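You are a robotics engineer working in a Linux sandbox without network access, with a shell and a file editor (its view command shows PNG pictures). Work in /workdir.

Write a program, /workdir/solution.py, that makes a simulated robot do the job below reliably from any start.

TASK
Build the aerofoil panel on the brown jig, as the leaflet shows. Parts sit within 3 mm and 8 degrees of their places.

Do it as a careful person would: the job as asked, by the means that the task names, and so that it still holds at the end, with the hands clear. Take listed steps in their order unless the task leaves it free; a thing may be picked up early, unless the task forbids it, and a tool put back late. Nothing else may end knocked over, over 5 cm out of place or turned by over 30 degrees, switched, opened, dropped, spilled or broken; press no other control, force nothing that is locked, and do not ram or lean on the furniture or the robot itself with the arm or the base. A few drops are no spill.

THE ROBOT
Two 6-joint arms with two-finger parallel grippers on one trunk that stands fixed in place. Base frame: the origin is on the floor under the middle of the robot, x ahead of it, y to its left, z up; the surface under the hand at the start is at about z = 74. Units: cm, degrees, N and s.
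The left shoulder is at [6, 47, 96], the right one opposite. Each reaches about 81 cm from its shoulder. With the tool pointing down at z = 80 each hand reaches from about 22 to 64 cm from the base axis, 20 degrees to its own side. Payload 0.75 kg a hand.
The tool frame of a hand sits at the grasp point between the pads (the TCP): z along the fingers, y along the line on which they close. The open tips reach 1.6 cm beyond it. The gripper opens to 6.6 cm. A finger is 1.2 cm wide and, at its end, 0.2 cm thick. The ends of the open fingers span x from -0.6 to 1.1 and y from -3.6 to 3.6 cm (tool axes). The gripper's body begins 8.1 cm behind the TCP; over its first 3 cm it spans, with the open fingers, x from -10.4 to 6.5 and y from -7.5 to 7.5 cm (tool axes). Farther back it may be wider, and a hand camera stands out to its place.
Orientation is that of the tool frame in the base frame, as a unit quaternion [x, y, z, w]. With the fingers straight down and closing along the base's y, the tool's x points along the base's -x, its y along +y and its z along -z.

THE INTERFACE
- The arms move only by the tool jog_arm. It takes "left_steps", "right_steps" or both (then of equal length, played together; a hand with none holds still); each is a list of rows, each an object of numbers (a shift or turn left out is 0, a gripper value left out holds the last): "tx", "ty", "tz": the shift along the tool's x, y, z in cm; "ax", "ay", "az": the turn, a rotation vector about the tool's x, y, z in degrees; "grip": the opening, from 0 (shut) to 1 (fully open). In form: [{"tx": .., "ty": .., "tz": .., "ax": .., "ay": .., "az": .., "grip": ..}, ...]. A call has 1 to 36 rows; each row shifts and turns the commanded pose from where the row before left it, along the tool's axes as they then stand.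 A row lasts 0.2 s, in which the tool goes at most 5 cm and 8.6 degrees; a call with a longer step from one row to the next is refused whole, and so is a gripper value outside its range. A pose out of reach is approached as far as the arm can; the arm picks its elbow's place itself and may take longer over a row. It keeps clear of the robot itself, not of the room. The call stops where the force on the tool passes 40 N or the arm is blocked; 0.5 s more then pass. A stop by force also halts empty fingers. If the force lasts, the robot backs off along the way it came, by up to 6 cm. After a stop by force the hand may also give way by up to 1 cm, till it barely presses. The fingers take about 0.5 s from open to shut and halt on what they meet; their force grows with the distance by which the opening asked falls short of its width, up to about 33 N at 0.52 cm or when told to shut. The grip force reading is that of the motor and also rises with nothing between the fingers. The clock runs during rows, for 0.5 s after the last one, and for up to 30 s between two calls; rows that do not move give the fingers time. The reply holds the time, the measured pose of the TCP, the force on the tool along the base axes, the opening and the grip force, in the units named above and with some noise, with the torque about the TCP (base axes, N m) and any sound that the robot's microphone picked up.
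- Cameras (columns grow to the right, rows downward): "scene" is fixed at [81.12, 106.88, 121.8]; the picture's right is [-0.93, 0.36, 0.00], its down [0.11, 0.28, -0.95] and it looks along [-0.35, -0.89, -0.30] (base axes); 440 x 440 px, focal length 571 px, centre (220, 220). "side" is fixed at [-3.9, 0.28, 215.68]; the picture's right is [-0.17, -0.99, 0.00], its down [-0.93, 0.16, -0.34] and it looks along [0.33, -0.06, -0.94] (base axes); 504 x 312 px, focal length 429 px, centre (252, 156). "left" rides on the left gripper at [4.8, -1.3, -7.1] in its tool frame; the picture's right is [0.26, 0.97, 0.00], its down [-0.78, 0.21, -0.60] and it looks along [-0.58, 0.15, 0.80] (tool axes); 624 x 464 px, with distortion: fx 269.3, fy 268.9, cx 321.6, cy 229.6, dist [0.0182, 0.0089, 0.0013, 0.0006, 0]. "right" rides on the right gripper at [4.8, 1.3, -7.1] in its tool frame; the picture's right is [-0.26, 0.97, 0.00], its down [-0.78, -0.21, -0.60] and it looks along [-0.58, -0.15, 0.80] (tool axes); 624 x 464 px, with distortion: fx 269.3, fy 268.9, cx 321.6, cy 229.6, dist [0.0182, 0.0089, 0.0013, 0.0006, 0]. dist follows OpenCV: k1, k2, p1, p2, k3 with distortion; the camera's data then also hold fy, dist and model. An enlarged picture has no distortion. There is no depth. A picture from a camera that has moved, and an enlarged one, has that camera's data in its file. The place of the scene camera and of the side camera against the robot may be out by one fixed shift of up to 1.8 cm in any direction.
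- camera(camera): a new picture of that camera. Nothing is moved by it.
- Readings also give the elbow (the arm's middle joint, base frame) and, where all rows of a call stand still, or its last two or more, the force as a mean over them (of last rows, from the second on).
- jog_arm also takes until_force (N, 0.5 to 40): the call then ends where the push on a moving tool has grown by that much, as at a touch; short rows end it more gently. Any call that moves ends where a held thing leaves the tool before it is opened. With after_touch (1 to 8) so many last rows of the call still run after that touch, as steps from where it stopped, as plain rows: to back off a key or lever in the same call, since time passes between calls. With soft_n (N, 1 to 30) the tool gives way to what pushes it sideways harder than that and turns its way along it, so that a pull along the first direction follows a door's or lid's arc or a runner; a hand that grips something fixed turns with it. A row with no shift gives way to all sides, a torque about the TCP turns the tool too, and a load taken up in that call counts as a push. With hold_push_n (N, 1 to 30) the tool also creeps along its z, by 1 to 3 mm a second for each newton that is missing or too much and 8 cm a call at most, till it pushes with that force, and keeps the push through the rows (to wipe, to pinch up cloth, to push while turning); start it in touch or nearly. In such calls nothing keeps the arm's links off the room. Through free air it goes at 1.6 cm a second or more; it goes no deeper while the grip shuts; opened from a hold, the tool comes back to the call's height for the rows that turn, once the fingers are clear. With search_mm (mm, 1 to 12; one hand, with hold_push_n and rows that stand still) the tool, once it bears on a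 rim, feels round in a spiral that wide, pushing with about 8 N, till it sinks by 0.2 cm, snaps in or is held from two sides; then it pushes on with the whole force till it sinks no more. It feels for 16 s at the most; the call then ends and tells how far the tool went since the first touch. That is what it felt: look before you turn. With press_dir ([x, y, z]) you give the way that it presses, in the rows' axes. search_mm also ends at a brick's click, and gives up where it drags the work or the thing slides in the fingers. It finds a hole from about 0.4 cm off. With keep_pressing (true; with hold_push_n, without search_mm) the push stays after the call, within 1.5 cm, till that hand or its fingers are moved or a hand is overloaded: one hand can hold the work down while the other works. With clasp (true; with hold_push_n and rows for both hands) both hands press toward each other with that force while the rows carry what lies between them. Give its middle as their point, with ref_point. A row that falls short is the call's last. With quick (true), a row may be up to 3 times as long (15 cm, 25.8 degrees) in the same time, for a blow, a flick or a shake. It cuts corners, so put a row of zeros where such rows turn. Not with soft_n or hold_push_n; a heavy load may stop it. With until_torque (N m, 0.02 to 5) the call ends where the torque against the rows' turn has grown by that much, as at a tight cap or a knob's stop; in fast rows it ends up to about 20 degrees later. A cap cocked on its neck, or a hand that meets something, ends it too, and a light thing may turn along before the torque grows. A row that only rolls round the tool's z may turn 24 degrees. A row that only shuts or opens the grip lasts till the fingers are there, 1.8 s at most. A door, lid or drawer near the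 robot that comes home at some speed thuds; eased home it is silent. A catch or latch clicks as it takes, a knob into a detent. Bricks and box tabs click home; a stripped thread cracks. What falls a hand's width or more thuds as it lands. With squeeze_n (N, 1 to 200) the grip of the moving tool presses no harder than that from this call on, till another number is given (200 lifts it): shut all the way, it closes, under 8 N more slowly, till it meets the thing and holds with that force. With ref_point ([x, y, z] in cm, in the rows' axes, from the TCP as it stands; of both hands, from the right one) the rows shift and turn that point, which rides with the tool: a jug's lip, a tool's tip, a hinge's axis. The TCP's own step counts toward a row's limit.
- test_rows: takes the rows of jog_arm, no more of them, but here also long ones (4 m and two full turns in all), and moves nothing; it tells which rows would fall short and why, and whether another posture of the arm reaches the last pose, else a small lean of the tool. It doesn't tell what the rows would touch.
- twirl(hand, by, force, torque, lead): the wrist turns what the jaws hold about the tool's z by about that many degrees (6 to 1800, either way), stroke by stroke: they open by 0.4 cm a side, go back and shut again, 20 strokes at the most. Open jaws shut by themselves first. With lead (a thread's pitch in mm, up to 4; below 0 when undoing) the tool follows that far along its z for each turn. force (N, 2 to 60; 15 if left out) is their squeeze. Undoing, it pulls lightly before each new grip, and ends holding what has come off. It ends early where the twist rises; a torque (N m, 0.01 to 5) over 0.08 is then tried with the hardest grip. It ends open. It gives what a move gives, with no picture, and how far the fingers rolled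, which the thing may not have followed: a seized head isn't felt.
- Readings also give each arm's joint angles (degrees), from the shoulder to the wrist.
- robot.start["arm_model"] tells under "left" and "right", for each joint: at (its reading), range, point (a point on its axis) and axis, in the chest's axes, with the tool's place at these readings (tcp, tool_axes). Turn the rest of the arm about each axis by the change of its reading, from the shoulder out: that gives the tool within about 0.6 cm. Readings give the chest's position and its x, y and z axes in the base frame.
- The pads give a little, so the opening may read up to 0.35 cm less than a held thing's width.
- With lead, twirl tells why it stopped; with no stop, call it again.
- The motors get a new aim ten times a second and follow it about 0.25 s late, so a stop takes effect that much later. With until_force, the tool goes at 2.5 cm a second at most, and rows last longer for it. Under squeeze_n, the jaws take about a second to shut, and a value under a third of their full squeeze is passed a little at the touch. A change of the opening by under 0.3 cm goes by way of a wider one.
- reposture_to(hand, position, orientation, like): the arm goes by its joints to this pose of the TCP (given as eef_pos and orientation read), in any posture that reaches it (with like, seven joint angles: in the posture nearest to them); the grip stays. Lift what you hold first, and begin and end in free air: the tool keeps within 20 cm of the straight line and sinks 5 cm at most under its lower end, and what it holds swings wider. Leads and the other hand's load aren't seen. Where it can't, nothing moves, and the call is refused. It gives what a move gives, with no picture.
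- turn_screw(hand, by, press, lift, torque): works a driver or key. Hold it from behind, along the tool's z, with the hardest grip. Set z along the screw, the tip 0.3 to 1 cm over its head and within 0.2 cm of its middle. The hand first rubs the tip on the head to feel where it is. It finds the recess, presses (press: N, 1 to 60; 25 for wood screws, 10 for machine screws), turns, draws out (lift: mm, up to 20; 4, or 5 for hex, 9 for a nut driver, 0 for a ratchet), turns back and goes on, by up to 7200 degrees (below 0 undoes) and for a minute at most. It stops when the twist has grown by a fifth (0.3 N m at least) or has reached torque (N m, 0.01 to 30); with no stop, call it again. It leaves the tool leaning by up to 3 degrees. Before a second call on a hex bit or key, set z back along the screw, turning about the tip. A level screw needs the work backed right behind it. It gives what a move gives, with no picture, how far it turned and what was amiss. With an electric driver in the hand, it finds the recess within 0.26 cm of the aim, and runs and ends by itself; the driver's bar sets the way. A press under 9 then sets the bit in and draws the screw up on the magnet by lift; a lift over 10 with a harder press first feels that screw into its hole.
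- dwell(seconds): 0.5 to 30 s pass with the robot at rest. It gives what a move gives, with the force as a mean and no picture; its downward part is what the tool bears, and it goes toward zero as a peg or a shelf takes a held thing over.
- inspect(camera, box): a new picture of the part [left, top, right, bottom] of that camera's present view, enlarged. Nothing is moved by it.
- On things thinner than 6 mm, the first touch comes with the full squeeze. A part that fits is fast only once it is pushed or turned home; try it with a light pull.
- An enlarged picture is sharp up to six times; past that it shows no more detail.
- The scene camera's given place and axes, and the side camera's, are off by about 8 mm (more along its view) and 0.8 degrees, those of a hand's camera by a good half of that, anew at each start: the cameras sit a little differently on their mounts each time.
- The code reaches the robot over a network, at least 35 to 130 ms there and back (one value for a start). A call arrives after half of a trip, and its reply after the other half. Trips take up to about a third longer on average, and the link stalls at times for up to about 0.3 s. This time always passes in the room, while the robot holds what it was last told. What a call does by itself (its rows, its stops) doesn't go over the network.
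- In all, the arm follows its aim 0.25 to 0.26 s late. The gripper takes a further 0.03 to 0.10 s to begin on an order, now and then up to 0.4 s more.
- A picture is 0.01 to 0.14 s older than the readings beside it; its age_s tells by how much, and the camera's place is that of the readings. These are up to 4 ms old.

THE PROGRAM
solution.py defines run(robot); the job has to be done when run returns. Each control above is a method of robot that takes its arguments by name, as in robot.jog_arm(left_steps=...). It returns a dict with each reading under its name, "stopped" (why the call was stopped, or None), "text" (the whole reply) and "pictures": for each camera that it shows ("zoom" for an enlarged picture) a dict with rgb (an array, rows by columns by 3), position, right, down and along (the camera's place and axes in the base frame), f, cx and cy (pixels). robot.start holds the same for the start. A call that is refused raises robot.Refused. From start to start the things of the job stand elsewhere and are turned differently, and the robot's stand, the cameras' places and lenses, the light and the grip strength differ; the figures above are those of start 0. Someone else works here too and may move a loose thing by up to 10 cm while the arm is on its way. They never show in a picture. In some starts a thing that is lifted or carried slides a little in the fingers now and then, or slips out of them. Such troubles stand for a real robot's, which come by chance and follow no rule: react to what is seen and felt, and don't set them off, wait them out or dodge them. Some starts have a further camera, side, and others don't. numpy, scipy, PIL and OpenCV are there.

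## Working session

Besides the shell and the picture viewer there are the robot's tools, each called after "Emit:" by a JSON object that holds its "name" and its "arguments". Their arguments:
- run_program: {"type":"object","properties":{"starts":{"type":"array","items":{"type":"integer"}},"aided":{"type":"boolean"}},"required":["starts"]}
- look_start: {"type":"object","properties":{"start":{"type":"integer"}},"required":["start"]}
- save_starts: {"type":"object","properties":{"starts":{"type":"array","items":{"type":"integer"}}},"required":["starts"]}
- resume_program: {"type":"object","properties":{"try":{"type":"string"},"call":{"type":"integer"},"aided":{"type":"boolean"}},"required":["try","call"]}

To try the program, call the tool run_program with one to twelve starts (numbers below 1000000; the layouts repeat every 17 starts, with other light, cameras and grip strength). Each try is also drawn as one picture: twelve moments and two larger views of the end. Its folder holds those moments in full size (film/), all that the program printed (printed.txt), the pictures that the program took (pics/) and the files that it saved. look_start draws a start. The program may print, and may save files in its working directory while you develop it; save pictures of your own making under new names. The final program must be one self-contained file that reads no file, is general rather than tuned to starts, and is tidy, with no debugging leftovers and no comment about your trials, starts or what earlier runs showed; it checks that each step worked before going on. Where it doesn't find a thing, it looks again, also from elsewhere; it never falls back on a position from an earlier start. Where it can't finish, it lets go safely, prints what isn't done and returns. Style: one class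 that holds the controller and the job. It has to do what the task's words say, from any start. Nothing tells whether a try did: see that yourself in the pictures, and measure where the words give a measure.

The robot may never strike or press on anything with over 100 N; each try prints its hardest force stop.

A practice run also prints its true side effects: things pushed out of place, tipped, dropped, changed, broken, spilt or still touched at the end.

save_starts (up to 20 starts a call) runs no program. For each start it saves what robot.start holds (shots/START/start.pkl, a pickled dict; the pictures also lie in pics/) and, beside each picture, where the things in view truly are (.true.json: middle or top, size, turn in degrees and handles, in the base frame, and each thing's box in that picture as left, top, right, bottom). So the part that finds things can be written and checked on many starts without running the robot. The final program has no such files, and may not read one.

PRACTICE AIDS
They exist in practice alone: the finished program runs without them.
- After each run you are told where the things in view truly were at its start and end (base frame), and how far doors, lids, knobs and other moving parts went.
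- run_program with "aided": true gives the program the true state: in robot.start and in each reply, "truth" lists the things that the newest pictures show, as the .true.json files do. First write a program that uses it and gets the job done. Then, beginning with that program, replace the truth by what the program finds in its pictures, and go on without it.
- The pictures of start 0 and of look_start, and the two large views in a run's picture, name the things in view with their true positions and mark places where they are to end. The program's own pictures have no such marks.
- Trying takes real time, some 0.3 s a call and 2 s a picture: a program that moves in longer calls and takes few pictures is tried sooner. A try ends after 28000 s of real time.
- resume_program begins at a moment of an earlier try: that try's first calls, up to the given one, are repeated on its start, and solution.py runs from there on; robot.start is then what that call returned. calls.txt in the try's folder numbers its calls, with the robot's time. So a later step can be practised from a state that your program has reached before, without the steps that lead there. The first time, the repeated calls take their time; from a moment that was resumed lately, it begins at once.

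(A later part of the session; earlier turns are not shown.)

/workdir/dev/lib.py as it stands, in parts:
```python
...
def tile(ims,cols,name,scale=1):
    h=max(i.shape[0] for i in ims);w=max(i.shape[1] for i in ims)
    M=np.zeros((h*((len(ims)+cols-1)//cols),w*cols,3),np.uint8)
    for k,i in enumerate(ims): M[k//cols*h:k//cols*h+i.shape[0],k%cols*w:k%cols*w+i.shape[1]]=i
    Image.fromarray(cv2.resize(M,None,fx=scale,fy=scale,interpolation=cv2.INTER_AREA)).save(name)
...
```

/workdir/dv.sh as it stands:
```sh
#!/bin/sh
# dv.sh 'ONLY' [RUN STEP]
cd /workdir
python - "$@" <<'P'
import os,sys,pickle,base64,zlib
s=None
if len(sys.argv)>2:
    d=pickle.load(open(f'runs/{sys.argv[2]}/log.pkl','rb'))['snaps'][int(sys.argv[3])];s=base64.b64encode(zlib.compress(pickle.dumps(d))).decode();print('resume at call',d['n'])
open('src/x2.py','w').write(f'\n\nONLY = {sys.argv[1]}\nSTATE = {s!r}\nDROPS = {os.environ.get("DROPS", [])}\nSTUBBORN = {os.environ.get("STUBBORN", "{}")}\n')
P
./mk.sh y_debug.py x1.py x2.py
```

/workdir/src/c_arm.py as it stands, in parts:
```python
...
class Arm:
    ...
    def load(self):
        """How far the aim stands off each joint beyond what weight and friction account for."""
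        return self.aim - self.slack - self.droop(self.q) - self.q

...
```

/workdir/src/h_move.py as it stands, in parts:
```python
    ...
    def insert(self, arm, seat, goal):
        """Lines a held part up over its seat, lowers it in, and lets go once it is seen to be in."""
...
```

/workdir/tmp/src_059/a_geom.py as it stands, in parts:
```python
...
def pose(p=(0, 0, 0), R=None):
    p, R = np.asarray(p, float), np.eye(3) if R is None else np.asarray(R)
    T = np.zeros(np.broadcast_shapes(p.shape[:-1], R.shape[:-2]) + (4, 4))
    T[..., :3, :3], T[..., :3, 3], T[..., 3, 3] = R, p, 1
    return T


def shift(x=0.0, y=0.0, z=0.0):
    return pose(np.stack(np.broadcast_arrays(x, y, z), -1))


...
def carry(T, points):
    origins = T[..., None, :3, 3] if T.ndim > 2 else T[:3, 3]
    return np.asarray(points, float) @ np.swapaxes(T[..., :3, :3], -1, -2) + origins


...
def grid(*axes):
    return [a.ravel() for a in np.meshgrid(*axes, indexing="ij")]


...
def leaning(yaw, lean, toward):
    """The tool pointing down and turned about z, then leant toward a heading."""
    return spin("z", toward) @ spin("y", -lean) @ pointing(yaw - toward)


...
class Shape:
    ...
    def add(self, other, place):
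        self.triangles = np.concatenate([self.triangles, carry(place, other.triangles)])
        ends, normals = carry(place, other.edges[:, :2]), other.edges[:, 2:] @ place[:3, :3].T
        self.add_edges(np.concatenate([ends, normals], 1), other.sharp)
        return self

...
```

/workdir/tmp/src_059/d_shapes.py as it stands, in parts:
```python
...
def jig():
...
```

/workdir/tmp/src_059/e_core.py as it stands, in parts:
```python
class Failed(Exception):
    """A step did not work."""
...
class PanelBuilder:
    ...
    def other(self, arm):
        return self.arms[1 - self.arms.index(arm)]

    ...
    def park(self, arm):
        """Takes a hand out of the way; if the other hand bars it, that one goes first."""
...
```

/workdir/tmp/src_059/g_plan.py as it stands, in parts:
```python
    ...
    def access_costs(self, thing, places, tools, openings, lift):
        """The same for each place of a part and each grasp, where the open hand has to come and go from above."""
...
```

Emit:
{"name": "run_program", "arguments": {"starts": [615,616,617,618,619,620,621,622,623,624,625,631]}}

```text
start 615: the program ran to its end; ended at 1325 s after 855 calls; force stops 0; side effects: none; picture: runs/062_start615/film.png
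truly, at the start (base frame, cm): plywood rib middle [53.0, 34.1, 76.3], turned -90.0 degrees; plywood rib middle [53.0, 31.5, 76.3], turned -90.0 degrees; end rib middle [53.0, 28.9, 76.3], turned -90.0 degrees; plywood rib middle [53.0, 26.3, 76.3], turned -90.0 degrees; plywood rib middle [53.0, 23.7, 76.3], turned -90.0 degrees; plywood rib middle [53.0, 21.1, 76.3], turned -90.0 degrees; end rib middle [53.0, 18.5, 76.3], turned -90.0 degrees; plywood rib middle [53.0, 15.9, 76.3], turned -90.0 degrees; spruce spar middle [34.1, -8.0, 75.6], turned -90.0 degrees; spruce spar middle [40.1, -8.0, 75.6], turned -90.0 degrees; carbon tube middle [37.2, -8.0, 75.6], turned -90.0 degrees; foam nose block middle [37.8, -54.3, 75.3], turned -110.0 degrees; foam nose block middle [65.3, -48.1, 75.3], turned 8.0 degrees; foam nose block middle [71.2, -41.3, 75.3], turned 74.0 degrees; foam nose block middle [38.9, -32.4, 75.3], turned -36.0 degrees; foam nose block middle [50.8, -31.0, 75.3], turned 15.0 degrees
truly, at the end (base frame, cm): plywood rib middle [54.5, -14.9, 76.5], turned -90.0 degrees; plywood rib middle [54.5, -10.3, 76.5], turned -90.0 degrees; end rib middle [54.5, 8.2, 76.5], turned -90.0 degrees; plywood rib middle [54.5, -5.7, 76.5], turned -90.0 degrees; plywood rib middle [54.5, -1.1, 76.5], turned -90.0 degrees; plywood rib middle [54.5, 3.5, 76.5], turned -90.0 degrees; end rib middle [54.5, -24.2, 76.5], turned -90.0 degrees; plywood rib middle [54.5, -19.5, 76.5], turned -90.0 degrees; spruce spar middle [51.0, -7.9, 76.2], turned 90.0 degrees; spruce spar middle [51.1, -7.9, 78.0], turned -90.0 degrees; carbon tube middle [57.3, -8.0, 77.1], turned 90.0 degrees; foam nose block middle [48.3, -3.3, 77.1], turned -90.0 degrees; foam nose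 block middle [48.2, 5.8, 77.1], turned -90.0 degrees; foam nose block middle [48.3, 1.3, 77.1], turned -90.0 degrees; foam nose block middle [48.3, -12.7, 77.1], turned -90.0 degrees; foam nose block middle [48.3, -21.8, 77.1], turned -90.0 degrees
jig [54.5 -8.0]  s:57 P L PS L 12:35!! cpu 158 The panel is built.

start 616: the program ran to its end; ended at 1298 s after 838 calls; force stops 0; side effects: none; picture: runs/062_start616/film.png
truly, at the start (base frame, cm): plywood rib middle [48.0, 29.1, 76.3], turned -90.0 degrees; plywood rib middle [48.0, 26.5, 76.3], turned -90.0 degrees; end rib middle [48.0, 23.9, 76.3], turned -90.0 degrees; plywood rib middle [48.0, 21.3, 76.3], turned -90.0 degrees; plywood rib middle [48.0, 18.7, 76.3], turned -90.0 degrees; plywood rib middle [48.0, 16.1, 76.3], turned -90.0 degrees; end rib middle [48.0, 13.5, 76.3], turned -90.0 degrees; plywood rib middle [48.0, 10.9, 76.3], turned -90.0 degrees; spruce spar middle [26.6, -12.8, 74.4], turned -90.0 degrees; spruce spar middle [35.1, -13.0, 75.6], turned -90.0 degrees; carbon tube middle [32.2, -13.0, 75.6], turned -90.0 degrees; foam nose block middle [38.3, -37.6, 75.3], turned -64.0 degrees; foam nose block middle [47.6, -39.5, 75.3], turned -142.0 degrees; foam nose block middle [53.9, -49.3, 75.3], turned -145.0 degrees; foam nose block middle [61.5, -35.7, 75.3], turned 69.0 degrees; foam nose block middle [67.4, -49.1, 75.3], turned -56.0 degrees
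truly, at the end (base frame, cm): plywood rib middle [49.5, -10.7, 76.5], turned -90.0 degrees; plywood rib middle [49.5, -15.3, 76.5], turned -90.0 degrees; end rib middle [49.5, 3.2, 76.5], turned -90.0 degrees; plywood rib middle [49.5, -1.5, 76.5], turned -90.0 degrees; plywood rib middle [49.5, -6.1, 76.5], turned -90.0 degrees; plywood rib middle [49.5, -19.9, 76.5], turned -90.0 degrees; end rib middle [49.5, -29.2, 76.5], turned -90.0 degrees; plywood rib middle [49.5, -24.5, 76.5], turned -90.0 degrees; spruce spar middle [46.0, -13.0, 76.2], turned -90.0 degrees; spruce spar middle [46.1, -13.1, 78.0], turned -90.0 degrees; carbon tube middle [52.2, -12.9, 77.1], turned -90.0 degrees; foam nose block middle [43.4, 0.9, 77.1], turned -90.0 degrees; foam nose block middle [43.1, -26.9, 77.1], turned -90.0 degrees; foam nose block middle [43.4, -17.7, 77.1], turned -90.0 degrees; foam nose block middle [43.4, -8.3, 77.1], turned -90.0 degrees; foam nose block middle [43.2, -3.8, 77.1], turned -90.0 degrees
jig [49.5 -12.9]  s:57 P L P L 0:82 P L W P L L L L PS L 14:6!! cpu 154 The panel is built.

start 617: the program ran to its end; ended at 1327 s after 886 calls; force stops 0; side effects: none; picture: runs/062_start617/film.png
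truly, at the start (base frame, cm): plywood rib middle [48.0, 34.1, 76.3], turned -90.0 degrees; plywood rib middle [48.0, 31.5, 76.3], turned -90.0 degrees; end rib middle [48.0, 28.9, 76.3], turned -90.0 degrees; plywood rib middle [48.0, 26.3, 76.3], turned -90.0 degrees; plywood rib middle [48.0, 23.7, 76.3], turned -90.0 degrees; plywood rib middle [48.0, 21.1, 76.3], turned -90.0 degrees; end rib middle [48.0, 18.5, 76.3], turned -90.0 degrees; plywood rib middle [48.0, 15.9, 76.3], turned -90.0 degrees; spruce spar middle [28.4, -8.0, 75.6], turned -94.0 degrees; spruce spar middle [37.6, -7.8, 74.4], turned -89.0 degrees; carbon tube middle [32.2, -8.0, 75.6], turned -90.0 degrees; foam nose block middle [45.7, -55.2, 75.3], turned 90.0 degrees; foam nose block middle [68.0, -40.4, 75.3], turned -135.0 degrees; foam nose block middle [61.7, -52.9, 75.3], turned 105.0 degrees; foam nose block middle [57.1, -41.9, 75.3], turned 7.0 degrees; foam nose block middle [34.3, -57.7, 75.3], turned -83.0 degrees
truly, at the end (base frame, cm): plywood rib middle [49.5, -14.9, 76.5], turned -90.0 degrees; plywood rib middle [49.5, 3.5, 76.5], turned -90.0 degrees; end rib middle [49.5, 8.2, 76.5], turned -90.0 degrees; plywood rib middle [49.5, -10.3, 76.5], turned -90.0 degrees; plywood rib middle [49.5, -1.1, 76.5], turned -90.0 degrees; plywood rib middle [49.5, -5.7, 76.5], turned -90.0 degrees; end rib middle [49.5, -24.2, 76.5], turned -90.0 degrees; plywood rib middle [49.5, -19.5, 76.5], turned -90.0 degrees; spruce spar middle [46.0, -7.9, 76.2], turned 90.0 degrees; spruce spar middle [46.0, -7.9, 78.0], turned -90.0 degrees; carbon tube middle [52.1, -8.0, 77.1], turned 90.0 degrees; foam nose block middle [43.3, -3.3, 77.1], turned -90.0 degrees; foam nose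 block middle [43.3, 1.3, 77.1], turned -90.0 degrees; foam nose block middle [43.2, -12.7, 77.1], turned -90.0 degrees; foam nose block middle [43.3, -21.8, 77.1], turned -90.0 degrees; foam nose block middle [43.3, 5.9, 77.1], turned -90.0 degrees
jig [49.4 -7.8]  W s:57 P L 0:66 P L PS G L 13:59!!!! L L P L L cpu 154 The panel is built.

start 618: the program ran to its end; ended at 1339 s after 901 calls; force stops 0; side effects: none; picture: runs/062_start618/film.png
truly, at the start (base frame, cm): plywood rib middle [48.0, 34.1, 76.3], turned -90.0 degrees; plywood rib middle [48.0, 31.5, 76.3], turned -90.0 degrees; end rib middle [48.0, 28.9, 76.3], turned -90.0 degrees; plywood rib middle [48.0, 26.3, 76.3], turned -90.0 degrees; plywood rib middle [48.0, 23.7, 76.3], turned -90.0 degrees; plywood rib middle [48.0, 21.1, 76.3], turned -90.0 degrees; end rib middle [48.0, 18.5, 76.3], turned -90.0 degrees; plywood rib middle [48.0, 15.9, 76.3], turned -90.0 degrees; spruce spar middle [29.1, -8.0, 75.6], turned -90.0 degrees; spruce spar middle [37.9, -8.6, 74.4], turned -91.0 degrees; carbon tube middle [32.2, -8.0, 75.6], turned -90.0 degrees; foam nose block middle [33.8, -30.3, 75.3], turned 108.0 degrees; foam nose block middle [48.2, -34.0, 75.3], turned 1.0 degrees; foam nose block middle [40.7, -33.4, 75.3], turned 91.0 degrees; foam nose block middle [41.9, -40.3, 75.3], turned 7.0 degrees; foam nose block middle [58.6, -39.2, 75.3], turned 179.0 degrees
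truly, at the end (base frame, cm): plywood rib middle [49.5, -14.9, 76.5], turned -90.0 degrees; plywood rib middle [49.5, -10.3, 76.5], turned -90.0 degrees; end rib middle [49.5, 8.2, 76.5], turned -90.0 degrees; plywood rib middle [49.5, 3.5, 76.5], turned -90.0 degrees; plywood rib middle [49.5, -1.1, 76.5], turned -90.0 degrees; plywood rib middle [49.5, -5.7, 76.5], turned -90.0 degrees; end rib middle [49.5, -24.2, 76.5], turned -90.0 degrees; plywood rib middle [49.5, -19.5, 76.5], turned -90.0 degrees; spruce spar middle [46.0, -7.9, 76.2], turned 90.0 degrees; spruce spar middle [46.1, -8.0, 78.0], turned 90.0 degrees; carbon tube middle [52.2, -8.0, 77.1], turned 90.0 degrees; foam nose block middle [43.3, 1.2, 77.1], turned -90.0 degrees; foam nose block middle [43.3, -17.3, 77.1], turned -90.0 degrees; foam nose block middle [43.3, -12.7, 77.1], turned -90.0 degrees; foam nose block middle [43.3, -3.3, 77.1], turned -90.0 degrees; foam nose block middle [43.3, -21.9, 77.1], turned -90.0 degrees
jig [49.4 -8.0]  s:57 P L 10:34! P L PS L PS L 16:42! cpu 167 The panel is built.

start 619: the program ran to its end; ended at 1408 s after 895 calls; force stops 0; side effects: none; picture: runs/062_start619/film.png
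truly, at the start (base frame, cm): plywood rib middle [53.0, 29.1, 76.3], turned -90.0 degrees; plywood rib middle [53.0, 26.5, 76.3], turned -90.0 degrees; end rib middle [53.0, 23.9, 76.3], turned -90.0 degrees; plywood rib middle [53.0, 21.3, 76.3], turned -90.0 degrees; plywood rib middle [53.0, 18.7, 76.3], turned -90.0 degrees; plywood rib middle [53.0, 16.1, 76.3], turned -90.0 degrees; end rib middle [53.0, 13.5, 76.3], turned -90.0 degrees; plywood rib middle [53.0, 10.9, 76.3], turned -90.0 degrees; spruce spar middle [34.1, -13.0, 75.6], turned -90.0 degrees; spruce spar middle [40.1, -13.0, 75.6], turned -90.0 degrees; carbon tube middle [37.2, -13.0, 75.6], turned -90.0 degrees; foam nose block middle [32.7, -40.3, 75.3], turned -73.0 degrees; foam nose block middle [43.1, -40.3, 75.3], turned -13.0 degrees; foam nose block middle [56.3, -39.5, 75.3], turned 68.0 degrees; foam nose block middle [45.5, -51.7, 75.3], turned 119.0 degrees; foam nose block middle [42.5, -61.4, 75.3], turned -57.0 degrees
truly, at the end (base frame, cm): plywood rib middle [54.5, -15.3, 76.5], turned -90.0 degrees; plywood rib middle [54.5, -10.7, 76.5], turned -90.0 degrees; end rib middle [54.5, 3.2, 76.5], turned -90.0 degrees; plywood rib middle [54.5, -6.1, 76.5], turned -90.0 degrees; plywood rib middle [54.5, -1.5, 76.5], turned -90.0 degrees; plywood rib middle [54.5, -19.9, 76.5], turned -90.0 degrees; end rib middle [54.5, -29.2, 76.5], turned -90.0 degrees; plywood rib middle [54.5, -24.5, 76.5], turned -90.0 degrees; spruce spar middle [51.0, -12.9, 76.2], turned 90.0 degrees; spruce spar middle [51.1, -13.0, 78.0], turned 90.0 degrees; carbon tube middle [57.2, -13.0, 77.1], turned 90.0 degrees; foam nose block middle [48.3, -3.7, 77.1], turned -90.0 degrees; foam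 nose block middle [48.3, -17.7, 77.1], turned -90.0 degrees; foam nose block middle [48.3, -26.8, 77.1], turned -90.0 degrees; foam nose block middle [48.3, -22.2, 77.1], turned -90.0 degrees; foam nose block middle [48.2, 0.8, 77.1], turned -90.0 degrees
jig [53.7 -13.3]  s:58 P L P L P L PS L cpu 159 The panel is built.

start 620: the program ran to its end; ended at 1407 s after 886 calls; force stops 0; side effects: none; picture: runs/062_start620/film.png
truly, at the start (base frame, cm): plywood rib middle [53.0, 29.1, 76.3], turned -90.0 degrees; plywood rib middle [53.0, 26.5, 76.3], turned -90.0 degrees; end rib middle [53.0, 23.9, 76.3], turned -90.0 degrees; plywood rib middle [53.0, 21.3, 76.3], turned -90.0 degrees; plywood rib middle [53.0, 18.7, 76.3], turned -90.0 degrees; plywood rib middle [53.0, 16.1, 76.3], turned -90.0 degrees; end rib middle [53.0, 13.5, 76.3], turned -90.0 degrees; plywood rib middle [53.0, 10.9, 76.3], turned -90.0 degrees; spruce spar middle [34.1, -13.0, 75.6], turned -90.0 degrees; spruce spar middle [40.1, -13.0, 75.6], turned -90.0 degrees; carbon tube middle [37.2, -13.0, 75.6], turned -90.0 degrees; foam nose block middle [34.1, -57.5, 75.3], turned 168.0 degrees; foam nose block middle [38.8, -36.0, 75.3], turned -19.0 degrees; foam nose block middle [74.7, -43.2, 75.3], turned 81.0 degrees; foam nose block middle [60.0, -49.8, 75.3], turned 81.0 degrees; foam nose block middle [70.9, -50.5, 75.3], turned -143.0 degrees
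truly, at the end (base frame, cm): plywood rib middle [54.5, -15.3, 76.5], turned -90.0 degrees; plywood rib middle [54.5, -10.7, 76.5], turned -90.0 degrees; end rib middle [54.5, 3.2, 76.5], turned -90.0 degrees; plywood rib middle [54.5, -6.1, 76.5], turned -90.0 degrees; plywood rib middle [54.5, -19.9, 76.5], turned -90.0 degrees; plywood rib middle [54.5, -1.5, 76.5], turned -90.0 degrees; end rib middle [54.5, -29.2, 76.5], turned -90.0 degrees; plywood rib middle [54.5, -24.5, 76.5], turned -90.0 degrees; spruce spar middle [51.0, -12.9, 76.2], turned 90.0 degrees; spruce spar middle [51.1, -12.8, 78.0], turned -90.0 degrees; carbon tube middle [57.2, -12.9, 77.1], turned 90.0 degrees; foam nose block middle [48.3, -26.8, 77.1], turned -90.0 degrees; foam nose block middle [48.3, -22.2, 77.1], turned -90.0 degrees; foam nose block middle [48.2, 0.8, 77.1], turned -90.0 degrees; foam nose block middle [48.3, -8.3, 77.1], turned -90.0 degrees; foam nose block middle [48.3, -3.7, 77.1], turned -90.0 degrees
jig [54.6 -12.3]  s:58 P L P L P L 19:37! L cpu 162 The panel is built.

start 621: the program ran to its end; ended at 1213 s after 801 calls; force stops 0; side effects: none; picture: runs/062_start621/film.png
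truly, at the start (base frame, cm): plywood rib middle [48.0, 29.1, 76.3], turned -90.0 degrees; plywood rib middle [48.0, 26.5, 76.3], turned -90.0 degrees; end rib middle [48.0, 23.9, 76.3], turned -90.0 degrees; plywood rib middle [48.0, 21.3, 76.3], turned -90.0 degrees; plywood rib middle [48.0, 18.7, 76.3], turned -90.0 degrees; plywood rib middle [48.0, 16.1, 76.3], turned -90.0 degrees; end rib middle [48.0, 13.5, 76.3], turned -90.0 degrees; plywood rib middle [48.0, 10.9, 76.3], turned -90.0 degrees; spruce spar middle [29.1, -13.0, 75.6], turned -90.0 degrees; spruce spar middle [35.1, -13.0, 75.6], turned -90.0 degrees; carbon tube middle [32.2, -13.0, 75.6], turned -90.0 degrees; foam nose block middle [36.4, -49.6, 75.3], turned -125.0 degrees; foam nose block middle [60.8, -58.5, 75.3], turned -176.0 degrees; foam nose block middle [38.0, -56.5, 75.3], turned 81.0 degrees; foam nose block middle [48.7, -46.0, 75.3], turned -155.0 degrees; foam nose block middle [48.1, -54.4, 75.3], turned 103.0 degrees
truly, at the end (base frame, cm): plywood rib middle [49.5, -15.3, 76.5], turned -90.0 degrees; plywood rib middle [49.5, -10.7, 76.5], turned -90.0 degrees; end rib middle [49.5, 3.2, 76.5], turned -90.0 degrees; plywood rib middle [49.5, -1.5, 76.5], turned -90.0 degrees; plywood rib middle [49.5, -6.1, 76.5], turned -90.0 degrees; plywood rib middle [49.5, -19.9, 76.5], turned -90.0 degrees; end rib middle [49.5, -29.2, 76.5], turned -90.0 degrees; plywood rib middle [49.5, -24.5, 76.5], turned -90.0 degrees; spruce spar middle [46.0, -13.0, 76.2], turned -90.0 degrees; spruce spar middle [46.1, -12.8, 78.0], turned -90.0 degrees; carbon tube middle [52.2, -13.0, 77.1], turned -90.0 degrees; foam nose block middle [43.3, -3.7, 77.1], turned -90.0 degrees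; foam nose block middle [43.2, -22.3, 77.1], turned -90.0 degrees; foam nose block middle [43.3, 0.9, 77.1], turned -90.0 degrees; foam nose block middle [43.3, -8.3, 77.1], turned -90.0 degrees; foam nose block middle [43.2, -26.9, 77.1], turned -90.0 degrees
jig [49.3 -12.5]  W s:57 P L PS L cpu 146 The panel is built.

start 622: the program ran to its end; ended at 1492 s after 962 calls; force stops 0; side effects: none; picture: runs/062_start622/film.png
truly, at the start (base frame, cm): plywood rib middle [48.0, 34.1, 76.3], turned -90.0 degrees; plywood rib middle [48.0, 31.5, 76.3], turned -90.0 degrees; end rib middle [48.0, 28.9, 76.3], turned -90.0 degrees; plywood rib middle [48.0, 26.3, 76.3], turned -90.0 degrees; plywood rib middle [48.0, 23.7, 76.3], turned -90.0 degrees; plywood rib middle [48.0, 21.1, 76.3], turned -90.0 degrees; end rib middle [48.0, 18.5, 76.3], turned -90.0 degrees; plywood rib middle [48.0, 15.9, 76.3], turned -90.0 degrees; spruce spar middle [28.0, -8.1, 75.2], turned -96.0 degrees; spruce spar middle [35.1, -8.0, 75.6], turned -90.0 degrees; carbon tube middle [32.2, -8.0, 75.6], turned -90.0 degrees; foam nose block middle [38.3, -58.1, 75.3], turned -9.0 degrees; foam nose block middle [61.8, -47.4, 75.3], turned 93.0 degrees; foam nose block middle [46.4, -48.7, 75.3], turned -149.0 degrees; foam nose block middle [37.6, -38.2, 75.3], turned 34.0 degrees; foam nose block middle [48.2, -32.7, 75.3], turned 7.0 degrees
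truly, at the end (base frame, cm): plywood rib middle [49.5, -19.5, 76.5], turned -90.0 degrees; plywood rib middle [49.5, -14.9, 76.5], turned -90.0 degrees; end rib middle [49.5, 8.2, 76.5], turned -90.0 degrees; plywood rib middle [49.5, -10.3, 76.5], turned -90.0 degrees; plywood rib middle [49.5, 3.5, 76.5], turned -90.0 degrees; plywood rib middle [49.5, -1.1, 76.5], turned -90.0 degrees; end rib middle [49.5, -24.2, 76.5], turned -90.0 degrees; plywood rib middle [49.5, -5.7, 76.5], turned -90.0 degrees; spruce spar middle [46.0, -7.9, 76.2], turned 90.0 degrees; spruce spar middle [46.1, -7.8, 78.0], turned -90.0 degrees; carbon tube middle [52.2, -7.9, 77.1], turned 90.0 degrees; foam nose block middle [43.2, 1.3, 77.1], turned -90.0 degrees; foam nose block middle [43.3, -3.3, 77.1], turned -90.0 degrees; foam nose block middle [43.3, -12.7, 77.1], turned -90.0 degrees; foam nose block middle [43.3, -17.3, 77.1], turned -90.0 degrees; foam nose block middle [43.3, -21.9, 77.1], turned -90.0 degrees
jig [48.8 -8.0]  s:57 PS L PS L PS L PS L 12:67 L 13:61!! 15:54! L cpu 178 The panel is built.

start 623: the program ran to its end; ended at 1230 s after 796 calls; force stops 0; side effects: none; picture: runs/062_start623/film.png
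truly, at the start (base frame, cm): plywood rib middle [48.0, 34.1, 76.3], turned -90.0 degrees; plywood rib middle [48.0, 31.5, 76.3], turned -90.0 degrees; end rib middle [48.0, 28.9, 76.3], turned -90.0 degrees; plywood rib middle [48.0, 26.3, 76.3], turned -90.0 degrees; plywood rib middle [48.0, 23.7, 76.3], turned -90.0 degrees; plywood rib middle [48.0, 21.1, 76.3], turned -90.0 degrees; end rib middle [48.0, 18.5, 76.3], turned -90.0 degrees; plywood rib middle [48.0, 15.9, 76.3], turned -90.0 degrees; spruce spar middle [25.5, -11.4, 74.4], turned -90.0 degrees; spruce spar middle [35.1, -8.0, 75.6], turned -90.0 degrees; carbon tube middle [32.2, -8.0, 75.6], turned -90.0 degrees; foam nose block middle [38.6, -53.0, 75.3], turned 3.0 degrees; foam nose block middle [69.1, -39.3, 75.3], turned 17.0 degrees; foam nose block middle [50.4, -52.1, 75.3], turned -120.0 degrees; foam nose block middle [44.1, -33.7, 75.3], turned 31.0 degrees; foam nose block middle [52.7, -34.9, 75.3], turned -104.0 degrees
truly, at the end (base frame, cm): plywood rib middle [49.5, -19.5, 76.5], turned -90.0 degrees; plywood rib middle [49.5, -14.9, 76.5], turned -90.0 degrees; end rib middle [49.5, 8.2, 76.5], turned -90.0 degrees; plywood rib middle [49.5, -10.3, 76.5], turned -90.0 degrees; plywood rib middle [49.5, 3.5, 76.5], turned -90.0 degrees; plywood rib middle [49.5, -1.1, 76.5], turned -90.0 degrees; end rib middle [49.5, -24.2, 76.5], turned -90.0 degrees; plywood rib middle [49.5, -5.7, 76.5], turned -90.0 degrees; spruce spar middle [46.0, -7.9, 78.0], turned 90.0 degrees; spruce spar middle [46.0, -8.0, 76.2], turned -90.0 degrees; carbon tube middle [52.1, -7.9, 77.1], turned 90.0 degrees; foam nose block middle [43.3, 1.2, 77.1], turned -90.0 degrees; foam nose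 block middle [43.1, 5.8, 77.1], turned -90.0 degrees; foam nose block middle [43.2, -17.3, 77.1], turned -90.0 degrees; foam nose block middle [43.3, -21.8, 77.1], turned -90.0 degrees; foam nose block middle [43.2, -12.7, 77.1], turned -90.0 degrees
jig [49.4 -7.5]  s:57 P L P L 17:36!! L cpu 144 The panel is built.

start 624: the program ran to its end; ended at 1376 s after 888 calls; force stops 0; side effects: none; picture: runs/062_start624/film.png
truly, at the start (base frame, cm): plywood rib middle [48.0, 34.1, 76.3], turned -90.0 degrees; plywood rib middle [48.0, 31.5, 76.3], turned -90.0 degrees; end rib middle [48.0, 28.9, 76.3], turned -90.0 degrees; plywood rib middle [48.0, 26.3, 76.3], turned -90.0 degrees; plywood rib middle [48.0, 23.7, 76.3], turned -90.0 degrees; plywood rib middle [48.0, 21.1, 76.3], turned -90.0 degrees; end rib middle [48.0, 18.5, 76.3], turned -90.0 degrees; plywood rib middle [48.0, 15.9, 76.3], turned -90.0 degrees; spruce spar middle [29.1, -8.0, 75.6], turned -90.0 degrees; spruce spar middle [36.6, -4.5, 75.2], turned -96.0 degrees; carbon tube middle [32.2, -8.0, 75.6], turned -90.0 degrees; foam nose block middle [48.4, -37.5, 75.3], turned 100.0 degrees; foam nose block middle [54.5, -47.7, 75.3], turned -70.0 degrees; foam nose block middle [43.0, -49.9, 75.3], turned -137.0 degrees; foam nose block middle [28.3, -41.5, 75.3], turned -1.0 degrees; foam nose block middle [59.1, -35.6, 75.3], turned 87.0 degrees
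truly, at the end (base frame, cm): plywood rib middle [49.5, -19.5, 76.5], turned -90.0 degrees; plywood rib middle [49.5, -14.9, 76.5], turned -90.0 degrees; end rib middle [49.5, 8.2, 76.5], turned -90.0 degrees; plywood rib middle [49.5, -10.3, 76.5], turned -90.0 degrees; plywood rib middle [49.5, 3.5, 76.5], turned -90.0 degrees; plywood rib middle [49.5, -1.1, 76.5], turned -90.0 degrees; end rib middle [49.5, -24.2, 76.5], turned -90.0 degrees; plywood rib middle [49.5, -5.7, 76.5], turned -90.0 degrees; spruce spar middle [46.0, -8.0, 76.2], turned 90.0 degrees; spruce spar middle [46.1, -7.9, 78.0], turned -90.0 degrees; carbon tube middle [52.2, -7.9, 77.1], turned 90.0 degrees; foam nose block middle [43.3, -17.2, 77.1], turned -90.0 degrees; foam nose block middle [43.3, -21.8, 77.1], turned -90.0 degrees; foam nose block middle [43.3, -12.6, 77.1], turned -90.0 degrees; foam nose block middle [43.3, 1.3, 77.1], turned -90.0 degrees; foam nose block middle [43.3, 5.9, 77.1], turned -90.0 degrees
jig [49.3 -7.7]  s:57 P L 0:69 B 4:45! P L PS L PS L PS L PS L 10:95 PS L 12:38!! cpu 162 The panel is built.

start 625: the program ran to its end; ended at 1250 s after 845 calls; force stops 0; side effects: none; picture: runs/062_start625/film.png
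truly, at the start (base frame, cm): plywood rib middle [48.0, 34.1, 76.3], turned -90.0 degrees; plywood rib middle [48.0, 31.5, 76.3], turned -90.0 degrees; end rib middle [48.0, 28.9, 76.3], turned -90.0 degrees; plywood rib middle [48.0, 26.3, 76.3], turned -90.0 degrees; plywood rib middle [48.0, 23.7, 76.3], turned -90.0 degrees; plywood rib middle [48.0, 21.1, 76.3], turned -90.0 degrees; end rib middle [48.0, 18.5, 76.3], turned -90.0 degrees; plywood rib middle [48.0, 15.9, 76.3], turned -90.0 degrees; spruce spar middle [29.1, -8.0, 75.6], turned -90.0 degrees; spruce spar middle [36.4, -11.6, 75.6], turned -90.0 degrees; carbon tube middle [32.2, -8.0, 75.6], turned -90.0 degrees; foam nose block middle [58.2, -48.6, 75.3], turned 22.0 degrees; foam nose block middle [46.5, -32.6, 75.3], turned 5.0 degrees; foam nose block middle [32.4, -51.1, 75.3], turned -29.0 degrees; foam nose block middle [40.4, -55.0, 75.3], turned -4.0 degrees; foam nose block middle [42.8, -39.5, 75.3], turned 0.0 degrees
truly, at the end (base frame, cm): plywood rib middle [49.5, -14.9, 76.5], turned -90.0 degrees; plywood rib middle [49.5, -10.3, 76.5], turned -90.0 degrees; end rib middle [49.5, 8.2, 76.5], turned -90.0 degrees; plywood rib middle [49.5, 3.5, 76.5], turned -90.0 degrees; plywood rib middle [49.5, -1.1, 76.5], turned -90.0 degrees; plywood rib middle [49.5, -5.7, 76.5], turned -90.0 degrees; end rib middle [49.5, -24.2, 76.5], turned -90.0 degrees; plywood rib middle [49.5, -19.5, 76.5], turned -90.0 degrees; spruce spar middle [46.0, -7.9, 76.2], turned 90.0 degrees; spruce spar middle [46.1, -7.9, 78.0], turned -90.0 degrees; carbon tube middle [52.2, -8.1, 77.1], turned 90.0 degrees; foam nose block middle [43.2, -3.3, 77.1], turned -90.0 degrees; foam nose block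 middle [43.3, -17.2, 77.1], turned -90.0 degrees; foam nose block middle [43.2, 1.3, 77.1], turned -90.0 degrees; foam nose block middle [43.4, 5.8, 77.1], turned -90.0 degrees; foam nose block middle [43.3, -12.6, 77.1], turned -90.0 degrees
jig [49.1 -8.0]  s:57 P L 17:66 P L L PS L cpu 159 The panel is built.

start 631: the program ran to its end; ended at 1396 s after 898 calls; force stops 0; side effects: none; picture: runs/062_start631/film.png
truly, at the start (base frame, cm): plywood rib middle [58.0, 34.1, 76.3], turned -90.0 degrees; plywood rib middle [58.0, 31.5, 76.3], turned -90.0 degrees; end rib middle [58.0, 28.9, 76.3], turned -90.0 degrees; plywood rib middle [58.0, 26.3, 76.3], turned -90.0 degrees; plywood rib middle [58.0, 23.7, 76.3], turned -90.0 degrees; plywood rib middle [58.0, 21.1, 76.3], turned -90.0 degrees; end rib middle [58.0, 18.5, 76.3], turned -90.0 degrees; plywood rib middle [58.0, 15.9, 76.3], turned -90.0 degrees; spruce spar middle [39.1, -8.0, 75.6], turned -90.0 degrees; spruce spar middle [47.1, -8.5, 74.4], turned -91.0 degrees; carbon tube middle [42.2, -8.0, 75.6], turned -90.0 degrees; foam nose block middle [40.7, -38.4, 75.3], turned 92.0 degrees; foam nose block middle [64.8, -36.8, 75.3], turned 75.0 degrees; foam nose block middle [46.2, -45.0, 75.3], turned -103.0 degrees; foam nose block middle [68.5, -46.1, 75.3], turned -94.0 degrees; foam nose block middle [54.4, -42.7, 75.3], turned 21.0 degrees
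truly, at the end (base frame, cm): plywood rib middle [59.5, -19.5, 76.5], turned -90.0 degrees; plywood rib middle [59.5, -14.9, 76.5], turned -90.0 degrees; end rib middle [59.5, -24.2, 76.5], turned -90.0 degrees; plywood rib middle [59.5, -10.3, 76.5], turned -90.0 degrees; plywood rib middle [59.5, -5.7, 76.5], turned -90.0 degrees; plywood rib middle [59.5, 3.5, 76.5], turned -90.0 degrees; end rib middle [59.5, 8.2, 76.5], turned -90.0 degrees; plywood rib middle [59.5, -1.1, 76.5], turned -90.0 degrees; spruce spar middle [56.0, -8.0, 76.2], turned -90.0 degrees; spruce spar middle [56.0, -7.9, 78.0], turned -90.0 degrees; carbon tube middle [62.2, -8.0, 77.1], turned -90.0 degrees; foam nose block middle [53.3, -17.3, 77.1], turned -90.0 degrees; foam nose block middle [53.3, 1.3, 77.1], turned -90.0 degrees; foam nose block middle [53.2, 5.9, 77.1], turned -90.0 degrees; foam nose block middle [53.3, -3.3, 77.1], turned -90.0 degrees; foam nose block middle [53.1, -12.7, 77.1], turned -90.0 degrees
jig [58.8 -7.5]  s:57 P L 0:64 PS L P L P L 13:70 cpu 155 The panel is built.
```

```bash
cd /workdir; python - <<'P'
import json,glob
S=set()
for f in glob.glob('shots/[0-9]/pics/*.true.json'):
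    for t in json.load(open(f))['things']:
        if 'spar' in t['name'] or 'tube' in t['name']: S.add((t['name'],tuple(t.get('size',[]))))
print(S)
P
for s in 615 616 617 618 619 620 621 622 623 624 625 631; do echo -n "$s "; sed -n '/=== 17/,/=== 18/p' runs/062_start$s/trace.txt | awk '/=== 18/{exit} /track/{l=$0} END{printf "%s", substr(l,index(l,"@"),24)}'; echo -n "  final "; sed -n '/=== 20/,$p' runs/062_start$s/trace.txt | grep "@ \[-3\.[0-9]* -*\.[0-9]* 2\." | head -1 | sed 's/.*@//' ; done
sed -n '/=== 13/,/=== 14/p' runs/062_start617/trace.txt | grep -v "steady\|grip " | cut -c1-150; grep -B6 -A4 BLOCK runs/062_start624/trace.txt | cut -c1-150
```

```text
{('spruce spar', (35.2, 0.8, 0.8)), ('carbon tube', (35.2, 0.8, 0.8))}
615 @ [-3.29 .09 2.21][-.0 1  final  [-3.21 .04 2.20][.1 -2.5 .0]
616 @ [-3.24 .02 2.18][.1 -1  final  [-3.20 -.07 2.17][.3 -.7 .1]
617 @ [-3.21 .12 2.20][.0 -1  final  [-3.29 -.03 2.38][.4 .2 .1]
618 @ [-3.23 .02 2.22][.1 -.  final  [-3.23 .04 2.26][.3 1.3 .0]
619 @ [-3.26 .07 2.21][-.0 1  final  [-3.23 .02 2.18][.1 1.0 -.0]
620 @ [-3.21 .18 2.20][.0 -1  final  [-3.26 .22 2.33][-.2 1.7 .0]
621 @ [-3.25 .10 2.16][.2 -.  final  [-3.25 .20 2.19][.3 1.5 -.0]
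622 @ [-3.23 .14 2.22][-.0 -  final  [-3.21 .17 2.19][.6 -2.2 .0]
623 @ [-3.22 .13 2.19][-.0 -  final  [-3.24 .11 2.23][.1 -1.1 .0]
624 @ [-3.22 .09 2.20][-.1 -  final  [-3.24 .06 2.20][.4 .9 .1]
625 @ [-3.20 .06 2.16][.2 -1  final  [-3.22 .03 2.22][.4 -1.4 .1]
631 @ [-3.27 .08 2.23][.2 1.  final  [-3.25 .11 2.20][.2 .2 .1]
 564  === 13 foam block 9.2
 564  PICK right tip[.0 .2 .7] z[.0 .5 -.9] cam[-.0 .9 .5]
 566   again 2.16 [-.11 -.20 .11 .02 .08 -.07]
 576   track r ok [1.00 .96] [-.08 .01 -.07][.2 .2 .0] @ [18.55 -32.27 3.26][.2 .1 -45.2]
 576  INSERT right 
 579   track r ok [.97 .94] [-.08 .02 -.07][.1 .2 -.0] @ [-5.55 9.03 4.11][.1 .1 -.6]
 581   track r ok [.98 .93] [-.09 .01 -.07][.4 -.1 .2] @ [-5.98 9.15 3.59][-.2 .2 -.1]
 588   lower [.05 .01 2.07 s-0.0] [.10 -.10 1.74 s0.1] [-.07 .06 1.22 s-0.0] [-.08 .01 .82 s-0.1] [-.04 -.07 .41 s-0.0] [-.10 -.16 -.13 s-0.1]
 589   track r ok [1.00 .95] [-.08 .02 -.07][.1 .4 -.1] @ [-6.10 9.07 .74][.3 .1 .2]
 589   misfit [.18 -.30]
 594   misfit [.32 .85]
 594   track r ok [.98 .89] [.28 -.03 .55][1.0 -2.0 .3] @ [-5.84 9.17 .54][1.0 -2.0 .3]
 594   misfit [.13 .61]
 594   PRESS foam block
 594   SHOVE [-1.00 .00 .00] [.14]
 594  RECOVER Failed('no hand can get at a part to press on it')
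 594  PICK left tip[.0 .0 .6] z[.0 .0 -1.0] cam[-.0 -1.0 -.0]
 597   again 1.98 [.12 -.37 .10 -.55 2.19 -.40]
 605  RECOVER Failed('the fingers did not close on a part')
 605  RECOVER Failed('there is no way to bring the foam block to its place')
 605  DRAG foam block [-5.72 8.80 .64][.5 .2 -.1]
 616  lower [-.21 -.18 .75 s-0.3] [-.09 -.00 .48 s-0.2] [.05 .14 .26 s0.0] [.17 .24 .25 s0.3] [.17 .23 .26 s0.7]
 618  RECOVER Failed('there is no way to bring the foam block to its place')
 618  SEARCH foam block 2
 621  note foam block 2.11 [-5.87 9.11 .08][.1 -.0 -.1] True
 621  misfit [.16 .08]
 621  RELOOK foam block
 623  misfit [.16 .08]
 623  track l ok [.99 .94] [.14 -.08 .14][.1 .2 -.0] @ [-5.98 9.12 .14][.1 .2 -.0]
 623  misfit [.08 .15]
 623  === 14 foam block 13.8
 266   steady 1 [.02 -.08 .10] [-.0 -.1 .1]
 268   steady 1 [.12 .01 -.00] [.1 -.3 .0]
 269   grip l 0 -> 0.28 32.4
 271   track l ok [.95 .82] [-.03 .00 -.07][.0 -1.0 .0] @ [-1.52 34.34 4.70][-.2 .0 -.3]
 271  HAND_OVER left tip[-.1 .0 1.5] z[.7 .0 -.7] cam[.7 .0 .7]
 273   track l ok [.97 .83] [-.02 -.00 -.07][.0 .3 -.2] @ [-7.21 -4.08 27.91][-51.7 -51.2 -9.1]
 273   BLOCK elbow [13.05] [-14.88 -.47 25.76][83.6 13.3 99.6]
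 273   slow route 2.7
 273  RECOVER Failed('the right arm has no free way')
 274  track l ok [.96 .82] [-.02 -.00 -.06][.0 .4 -.2] @ [-7.21 -4.07 27.91][-51.7 -51.1 -9.1]
 274  HAND_OVER left tip[-.1 .0 1.5] z[.7 .0 -.7] cam[.7 .0 .7]
```

```bash
cd /workdir; sed -n '/=== 10/,/=== 11/p' runs/062_start624/trace.txt | grep -v "steady\|grip \|misfit" | tail -22 | cut -c1-220;  sed -n '/=== 12/,/=== 14/p' runs/062_start622/trace.txt | grep -v "steady\|grip \|misfit" | tail -38 | cut -c1-220; sed -n '/=== 1 /,/=== 15/p' runs/062_start616/trace.txt | grep -B3 -A3 "RELOOK\|WIDE" | grep -v "steady\|grip " | cut -c1-150
```

```text
 503   PRESS foam block
 503   SHOVE [-1.00 -.01 .00] [.18]
 516   lower [1.24 .19 .35 s0.4] [.74 .06 .02 s0.3] [.37 -.07 -.03 s0.3] [-.04 .20 .02 s0.3]
 517   RELOOK foam block
 519   cal r True 0.60 760 [.10 .03 -.02 .04 .02 .07]
 519   track r ok [.96 .81] [-.21 -.03 .01][-.9 -.1 .2] @ [-6.33 -9.23 .01][-.9 -.1 .2]
 519   PRESS foam block
 519   SHOVE [1.00 .01 .00] [.33]
 533   lower [-1.42 .06 -.07 s-0.1] [-1.05 -.01 -.03 s-0.1] [-.64 -.06 .00 s-0.1] [-.23 .00 -.00 s-0.1] [-.03 .10 .08 s0.0]
 534   RELOOK foam block
 536   track r ok [.99 .89] [.56 .07 -.21][.0 -5.7 -.5] @ [-5.56 -9.13 -.22][.0 -5.7 -.5]
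 536   PRESS foam block
 536   SHOVE [-1.00 -.01 .00] [.38]
 549   lower [1.34 -.21 .00 s-0.1] [1.00 .05 .10 s-0.0] [.94 .02 .14 s0.1] [.92 -.09 .33 s0.4]
 550   RELOOK foam block
 552   track r ok [1.00 .97] [-.13 .06 .05][-.3 -.5 -.5] @ [-6.25 -9.14 .05][-.3 -.5 -.5]
 552   PRESS foam block
 552   SHOVE [1.00 .01 .00] [.26]
 566   lower [-1.14 -.02 .08 s0.1] [-.64 .00 .04 s0.1] [-.29 .03 .02 s0.2] [-.06 .06 -.03 s0.1] [-.03 .06 -.08 s0.1]
 567   RELOOK foam block
 569   track r ok [1.00 .95] [.19 .11 .14][-.3 -.0 -.2] @ [-5.93 -9.08 .14][-.3 -.0 -.2]
 569  === 11 foam block -4.6
 604  INSERT right 
 608   track r ok [.99 .96] [.02 -.00 -.09][.1 -.0 .1] @ [-6.01 4.78 4.02][.4 -2.7 .6]
 610   track r ok [.98 .94] [.02 -.00 -.08][.1 -.1 .1] @ [-5.95 4.39 3.38][.3 -.1 -.5]
 620   lower [.04 .06 2.30 s-0.0] [-.04 -.08 1.70 s-0.2] [-.06 .06 1.24 s-0.3] [.19 .09 1.08 s-0.0] [.05 .02 .69 s-0.0] [-.16 .03 .24 s-0.1] [-.05 .03 .02 s0.0]
 621   track r ok [.99 .96] [.03 -.00 -.09][.1 -.2 .1] @ [-6.04 4.64 .92][.0 -.0 .1]
 626   track r ok [.96 .84] [-.12 .06 .01][-.2 6.0 -.1] @ [-6.24 4.66 .02][-.2 6.0 -.1]
 626   PRESS foam block
 626   SHOVE [1.00 -.00 .00] [.13]
 638   lower [-1.02 -.13 .02 s-0.2] [-.58 -.01 .19 s0.0] [-.20 .04 .02 s0.0] [.00 .10 -.04 s-0.0]
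 639   RELOOK foam block
 641   track r ok [.96 .87] [.15 .04 .12][.2 -.6 .0] @ [-5.97 4.64 .12][.2 -.6 .0]
 641  === 13 foam block 9.2
 641  PICK right tip[1.1 .0 1.9] z[-.5 .0 -.9] cam[-.9 .0 .5]
 643   again 2.16 [-.04 -.05 .07 .57 -.10 .26]
 650  RECOVER Failed('the fingers did not close on a part')
 650  PICK right tip[1.1 .0 1.9] z[-.5 .0 -.9] cam[-.9 .0 .5]
 652   track r FAILED [.00 .01] [.00 .00 -.00][.0 .0 .0] @ [-10.91 -50.17 -1.79][-.1 .1 81.5]
 652   note foam block 1.83 [-2.52 -49.95 -1.82][-.1 -.2 84.7] True
 652   again 2.16 [.00 .00 .00 .00 .00 .00]
 652  RECOVER Failed('the foam block is not where it was')
 652  PICK right tip[1.1 .0 2.0] z[-.7 .0 -.7] cam[-.7 .0 .7]
 654   again 2.17 [-.01 .04 .01 .06 .39 -.26]
 660   track r ok [.87 .77] [.12 -.01 -.08][-.0 -.1 .0] @ [-2.21 -50.03 3.58][-1.0 -1.0 84.7]
 660  PUT_DOWN right 
 662   track r ok [.92 .79] [.10 -.00 -.09][-.0 .1 -.0] @ [-17.41 26.92 2.11][.0 .0 -120.0]
 666   lower [.00 .08 .78 s-0.0] [-.10 .15 .55 s0.2] [.13 .17 .51 s0.4]
 669  PICK left tip[1.1 .0 1.9] z[.5 .0 -.9] cam[.9 .0 .5]
 673   again 2.18 [.16 -.42 .18 .09 -1.06 .41]
 680   track l ok [.99 .88] [-.05 .00 .03][.2 -.2 .1] @ [-16.64 26.88 3.36][.4 -.9 -119.9]
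 680  INSERT left 
 684   track l ok [.99 .94] [-.05 .00 .02][.3 -.5 .0] @ [-6.34 9.09 3.91][.4 .2 -.4]
 686   track l ok [.98 .95] [-.05 .00 .02][.3 -.5 .0] @ [-6.01 9.38 3.35][.5 -.1 -.4]
 694   lower [-.00 -.10 2.11 s0.1] [-.10 .05 1.59 s0.0] [.16 .03 1.34 s0.1] [.01 -.02 .91 s0.1] [.05 -.01 .53 s0.1] [-.03 .03 .04 s-0.0]
 695   track l ok [1.00 .97] [-.05 .00 .01][.3 -.5 .1] @ [-6.08 9.22 .96][.0 .1 -.2]
 700   track l ok [.95 .82] [.56 .04 .24][-43.5 .1 174.4] @ [-5.33 9.24 .30][-43.5 .1 174.4]
 700   RELOOK foam block
 702   track l ok [.99 .97] [-.03 .05 .09][-.3 -.2 -.3] @ [-6.15 9.25 .09][-.3 -.2 -.3]
 702  === 14 foam block 13.8
 548   lower [-.05 .00 .77 s-0.0] [-.00 .02 .45 s0.1] [.06 .04 .45 s0.5] [.20 .08 .46 s0.9]
 549   RELOOK foam block
 551   misfit [.08 .21]
 551   track r ok [.99 .83] [.11 .01 .16][-.4 .3 .0] @ [-6.01 -4.59 .16][-.4 .3 .0]
 551   misfit [.03 .17]
--
 628   track r ok [.98 .87] [-.18 .00 -.02][.1 -.8 -.1] @ [-6.19 13.71 2.98][-.5 -4.5 .5]
 638   lower [.01 .05 2.08 s0.2] [.08 .04 1.62 s0.1] [-.04 .07 1.22 s0.0] [.11 .07 .96 s0.2] [.06 -.02 .68 s0.3] [-.07 .05 .24 s0.3] [-.07 -.03 -.17 s
 639   WIDE 0.65 0.78 [-.10 .02 .05 .18 .52 .20]
 639   track r ok [1.00 .90] [-.17 .01 -.04][.1 -1.0 -.2] @ [-6.10 13.73 .72][-.8 .5 .0]
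 639   misfit [.10 -.31]
--
 653   lower [-.01 -.14 .57 s-0.2] [-.03 -.13 .38 s0.0] [.03 -.00 .37 s0.4] [.08 .08 .36 s0.8]
 654   RELOOK foam block
 657   misfit [.08 .19]
 657   track l ok [.99 .94] [.16 .11 .14][-.1 .2 -.0] @ [-5.96 13.91 .14][-.1 .2 -.0]
 657   misfit [.12 .15]
```

```bash
cd /workdir; python - <<'P'
import sys
sys.path.insert(0,'dev'); from ed import sub
sub('h_move','''    def point_at(self, spot, but=None):
        """Brings the shut fingers of a hand to just above a spot on the jig. Gives the arm and its pose at the spot."""
        yaw, lean, toward = grid(np.arange(-180, 180, 30), np.arange(0, 41, 10), (-45, 0, 45))
        tools = pose(spot) @ leaning(yaw, lean, toward) @ shift(-0.24, 0, -1.62)
        costs = self.access_costs(but, np.eye(4)[None], tools, np.zeros(len(tools)), 0)[0] + np.tile(lean / 10, 2)
        if not np.isfinite(costs.min()):
            raise Failed("no hand can get at a part to press on it")
        arm, tool = self.arms[costs.argmin() // len(tools)], tools[costs.argmin() % len(tools)]
        self.park(self.other(arm))
''','''    def pointer(self, spot, but=None):
        """The best arm, and its pose, to have the shut fingers on a spot, if any can get there."""
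        yaw, lean, toward = grid(np.arange(-180, 180, 30), np.arange(0, 41, 10), (-45, 0, 45))
        tools = pose(spot) @ leaning(yaw, lean, toward) @ shift(-0.24, 0, -1.62)
        costs = self.access_costs(but, np.eye(4)[None], tools, np.zeros(len(tools)), 0)[0] + np.tile(lean / 10, 2)
        if np.isfinite(costs.min()):
            return self.arms[costs.argmin() // len(tools)], tools[costs.argmin() % len(tools)]
        return None, None

    def point_at(self, spot, but=None):
        """Brings the shut fingers of a hand to just above a spot on the jig. Gives the arm and its pose at the spot."""
        arm, tool = self.pointer(spot, but)
        if arm is None:
            raise Failed("no hand can get at a part to press on it")
        self.park(self.other(arm))
''')
sub('h_move','''            if distance > 0.13:
''','''            if distance > 0.13 and self.pointer(carry(there, spot) - 1.2 * way)[0]:
''')
P
./dv.sh None
```

```text
(no output)
```

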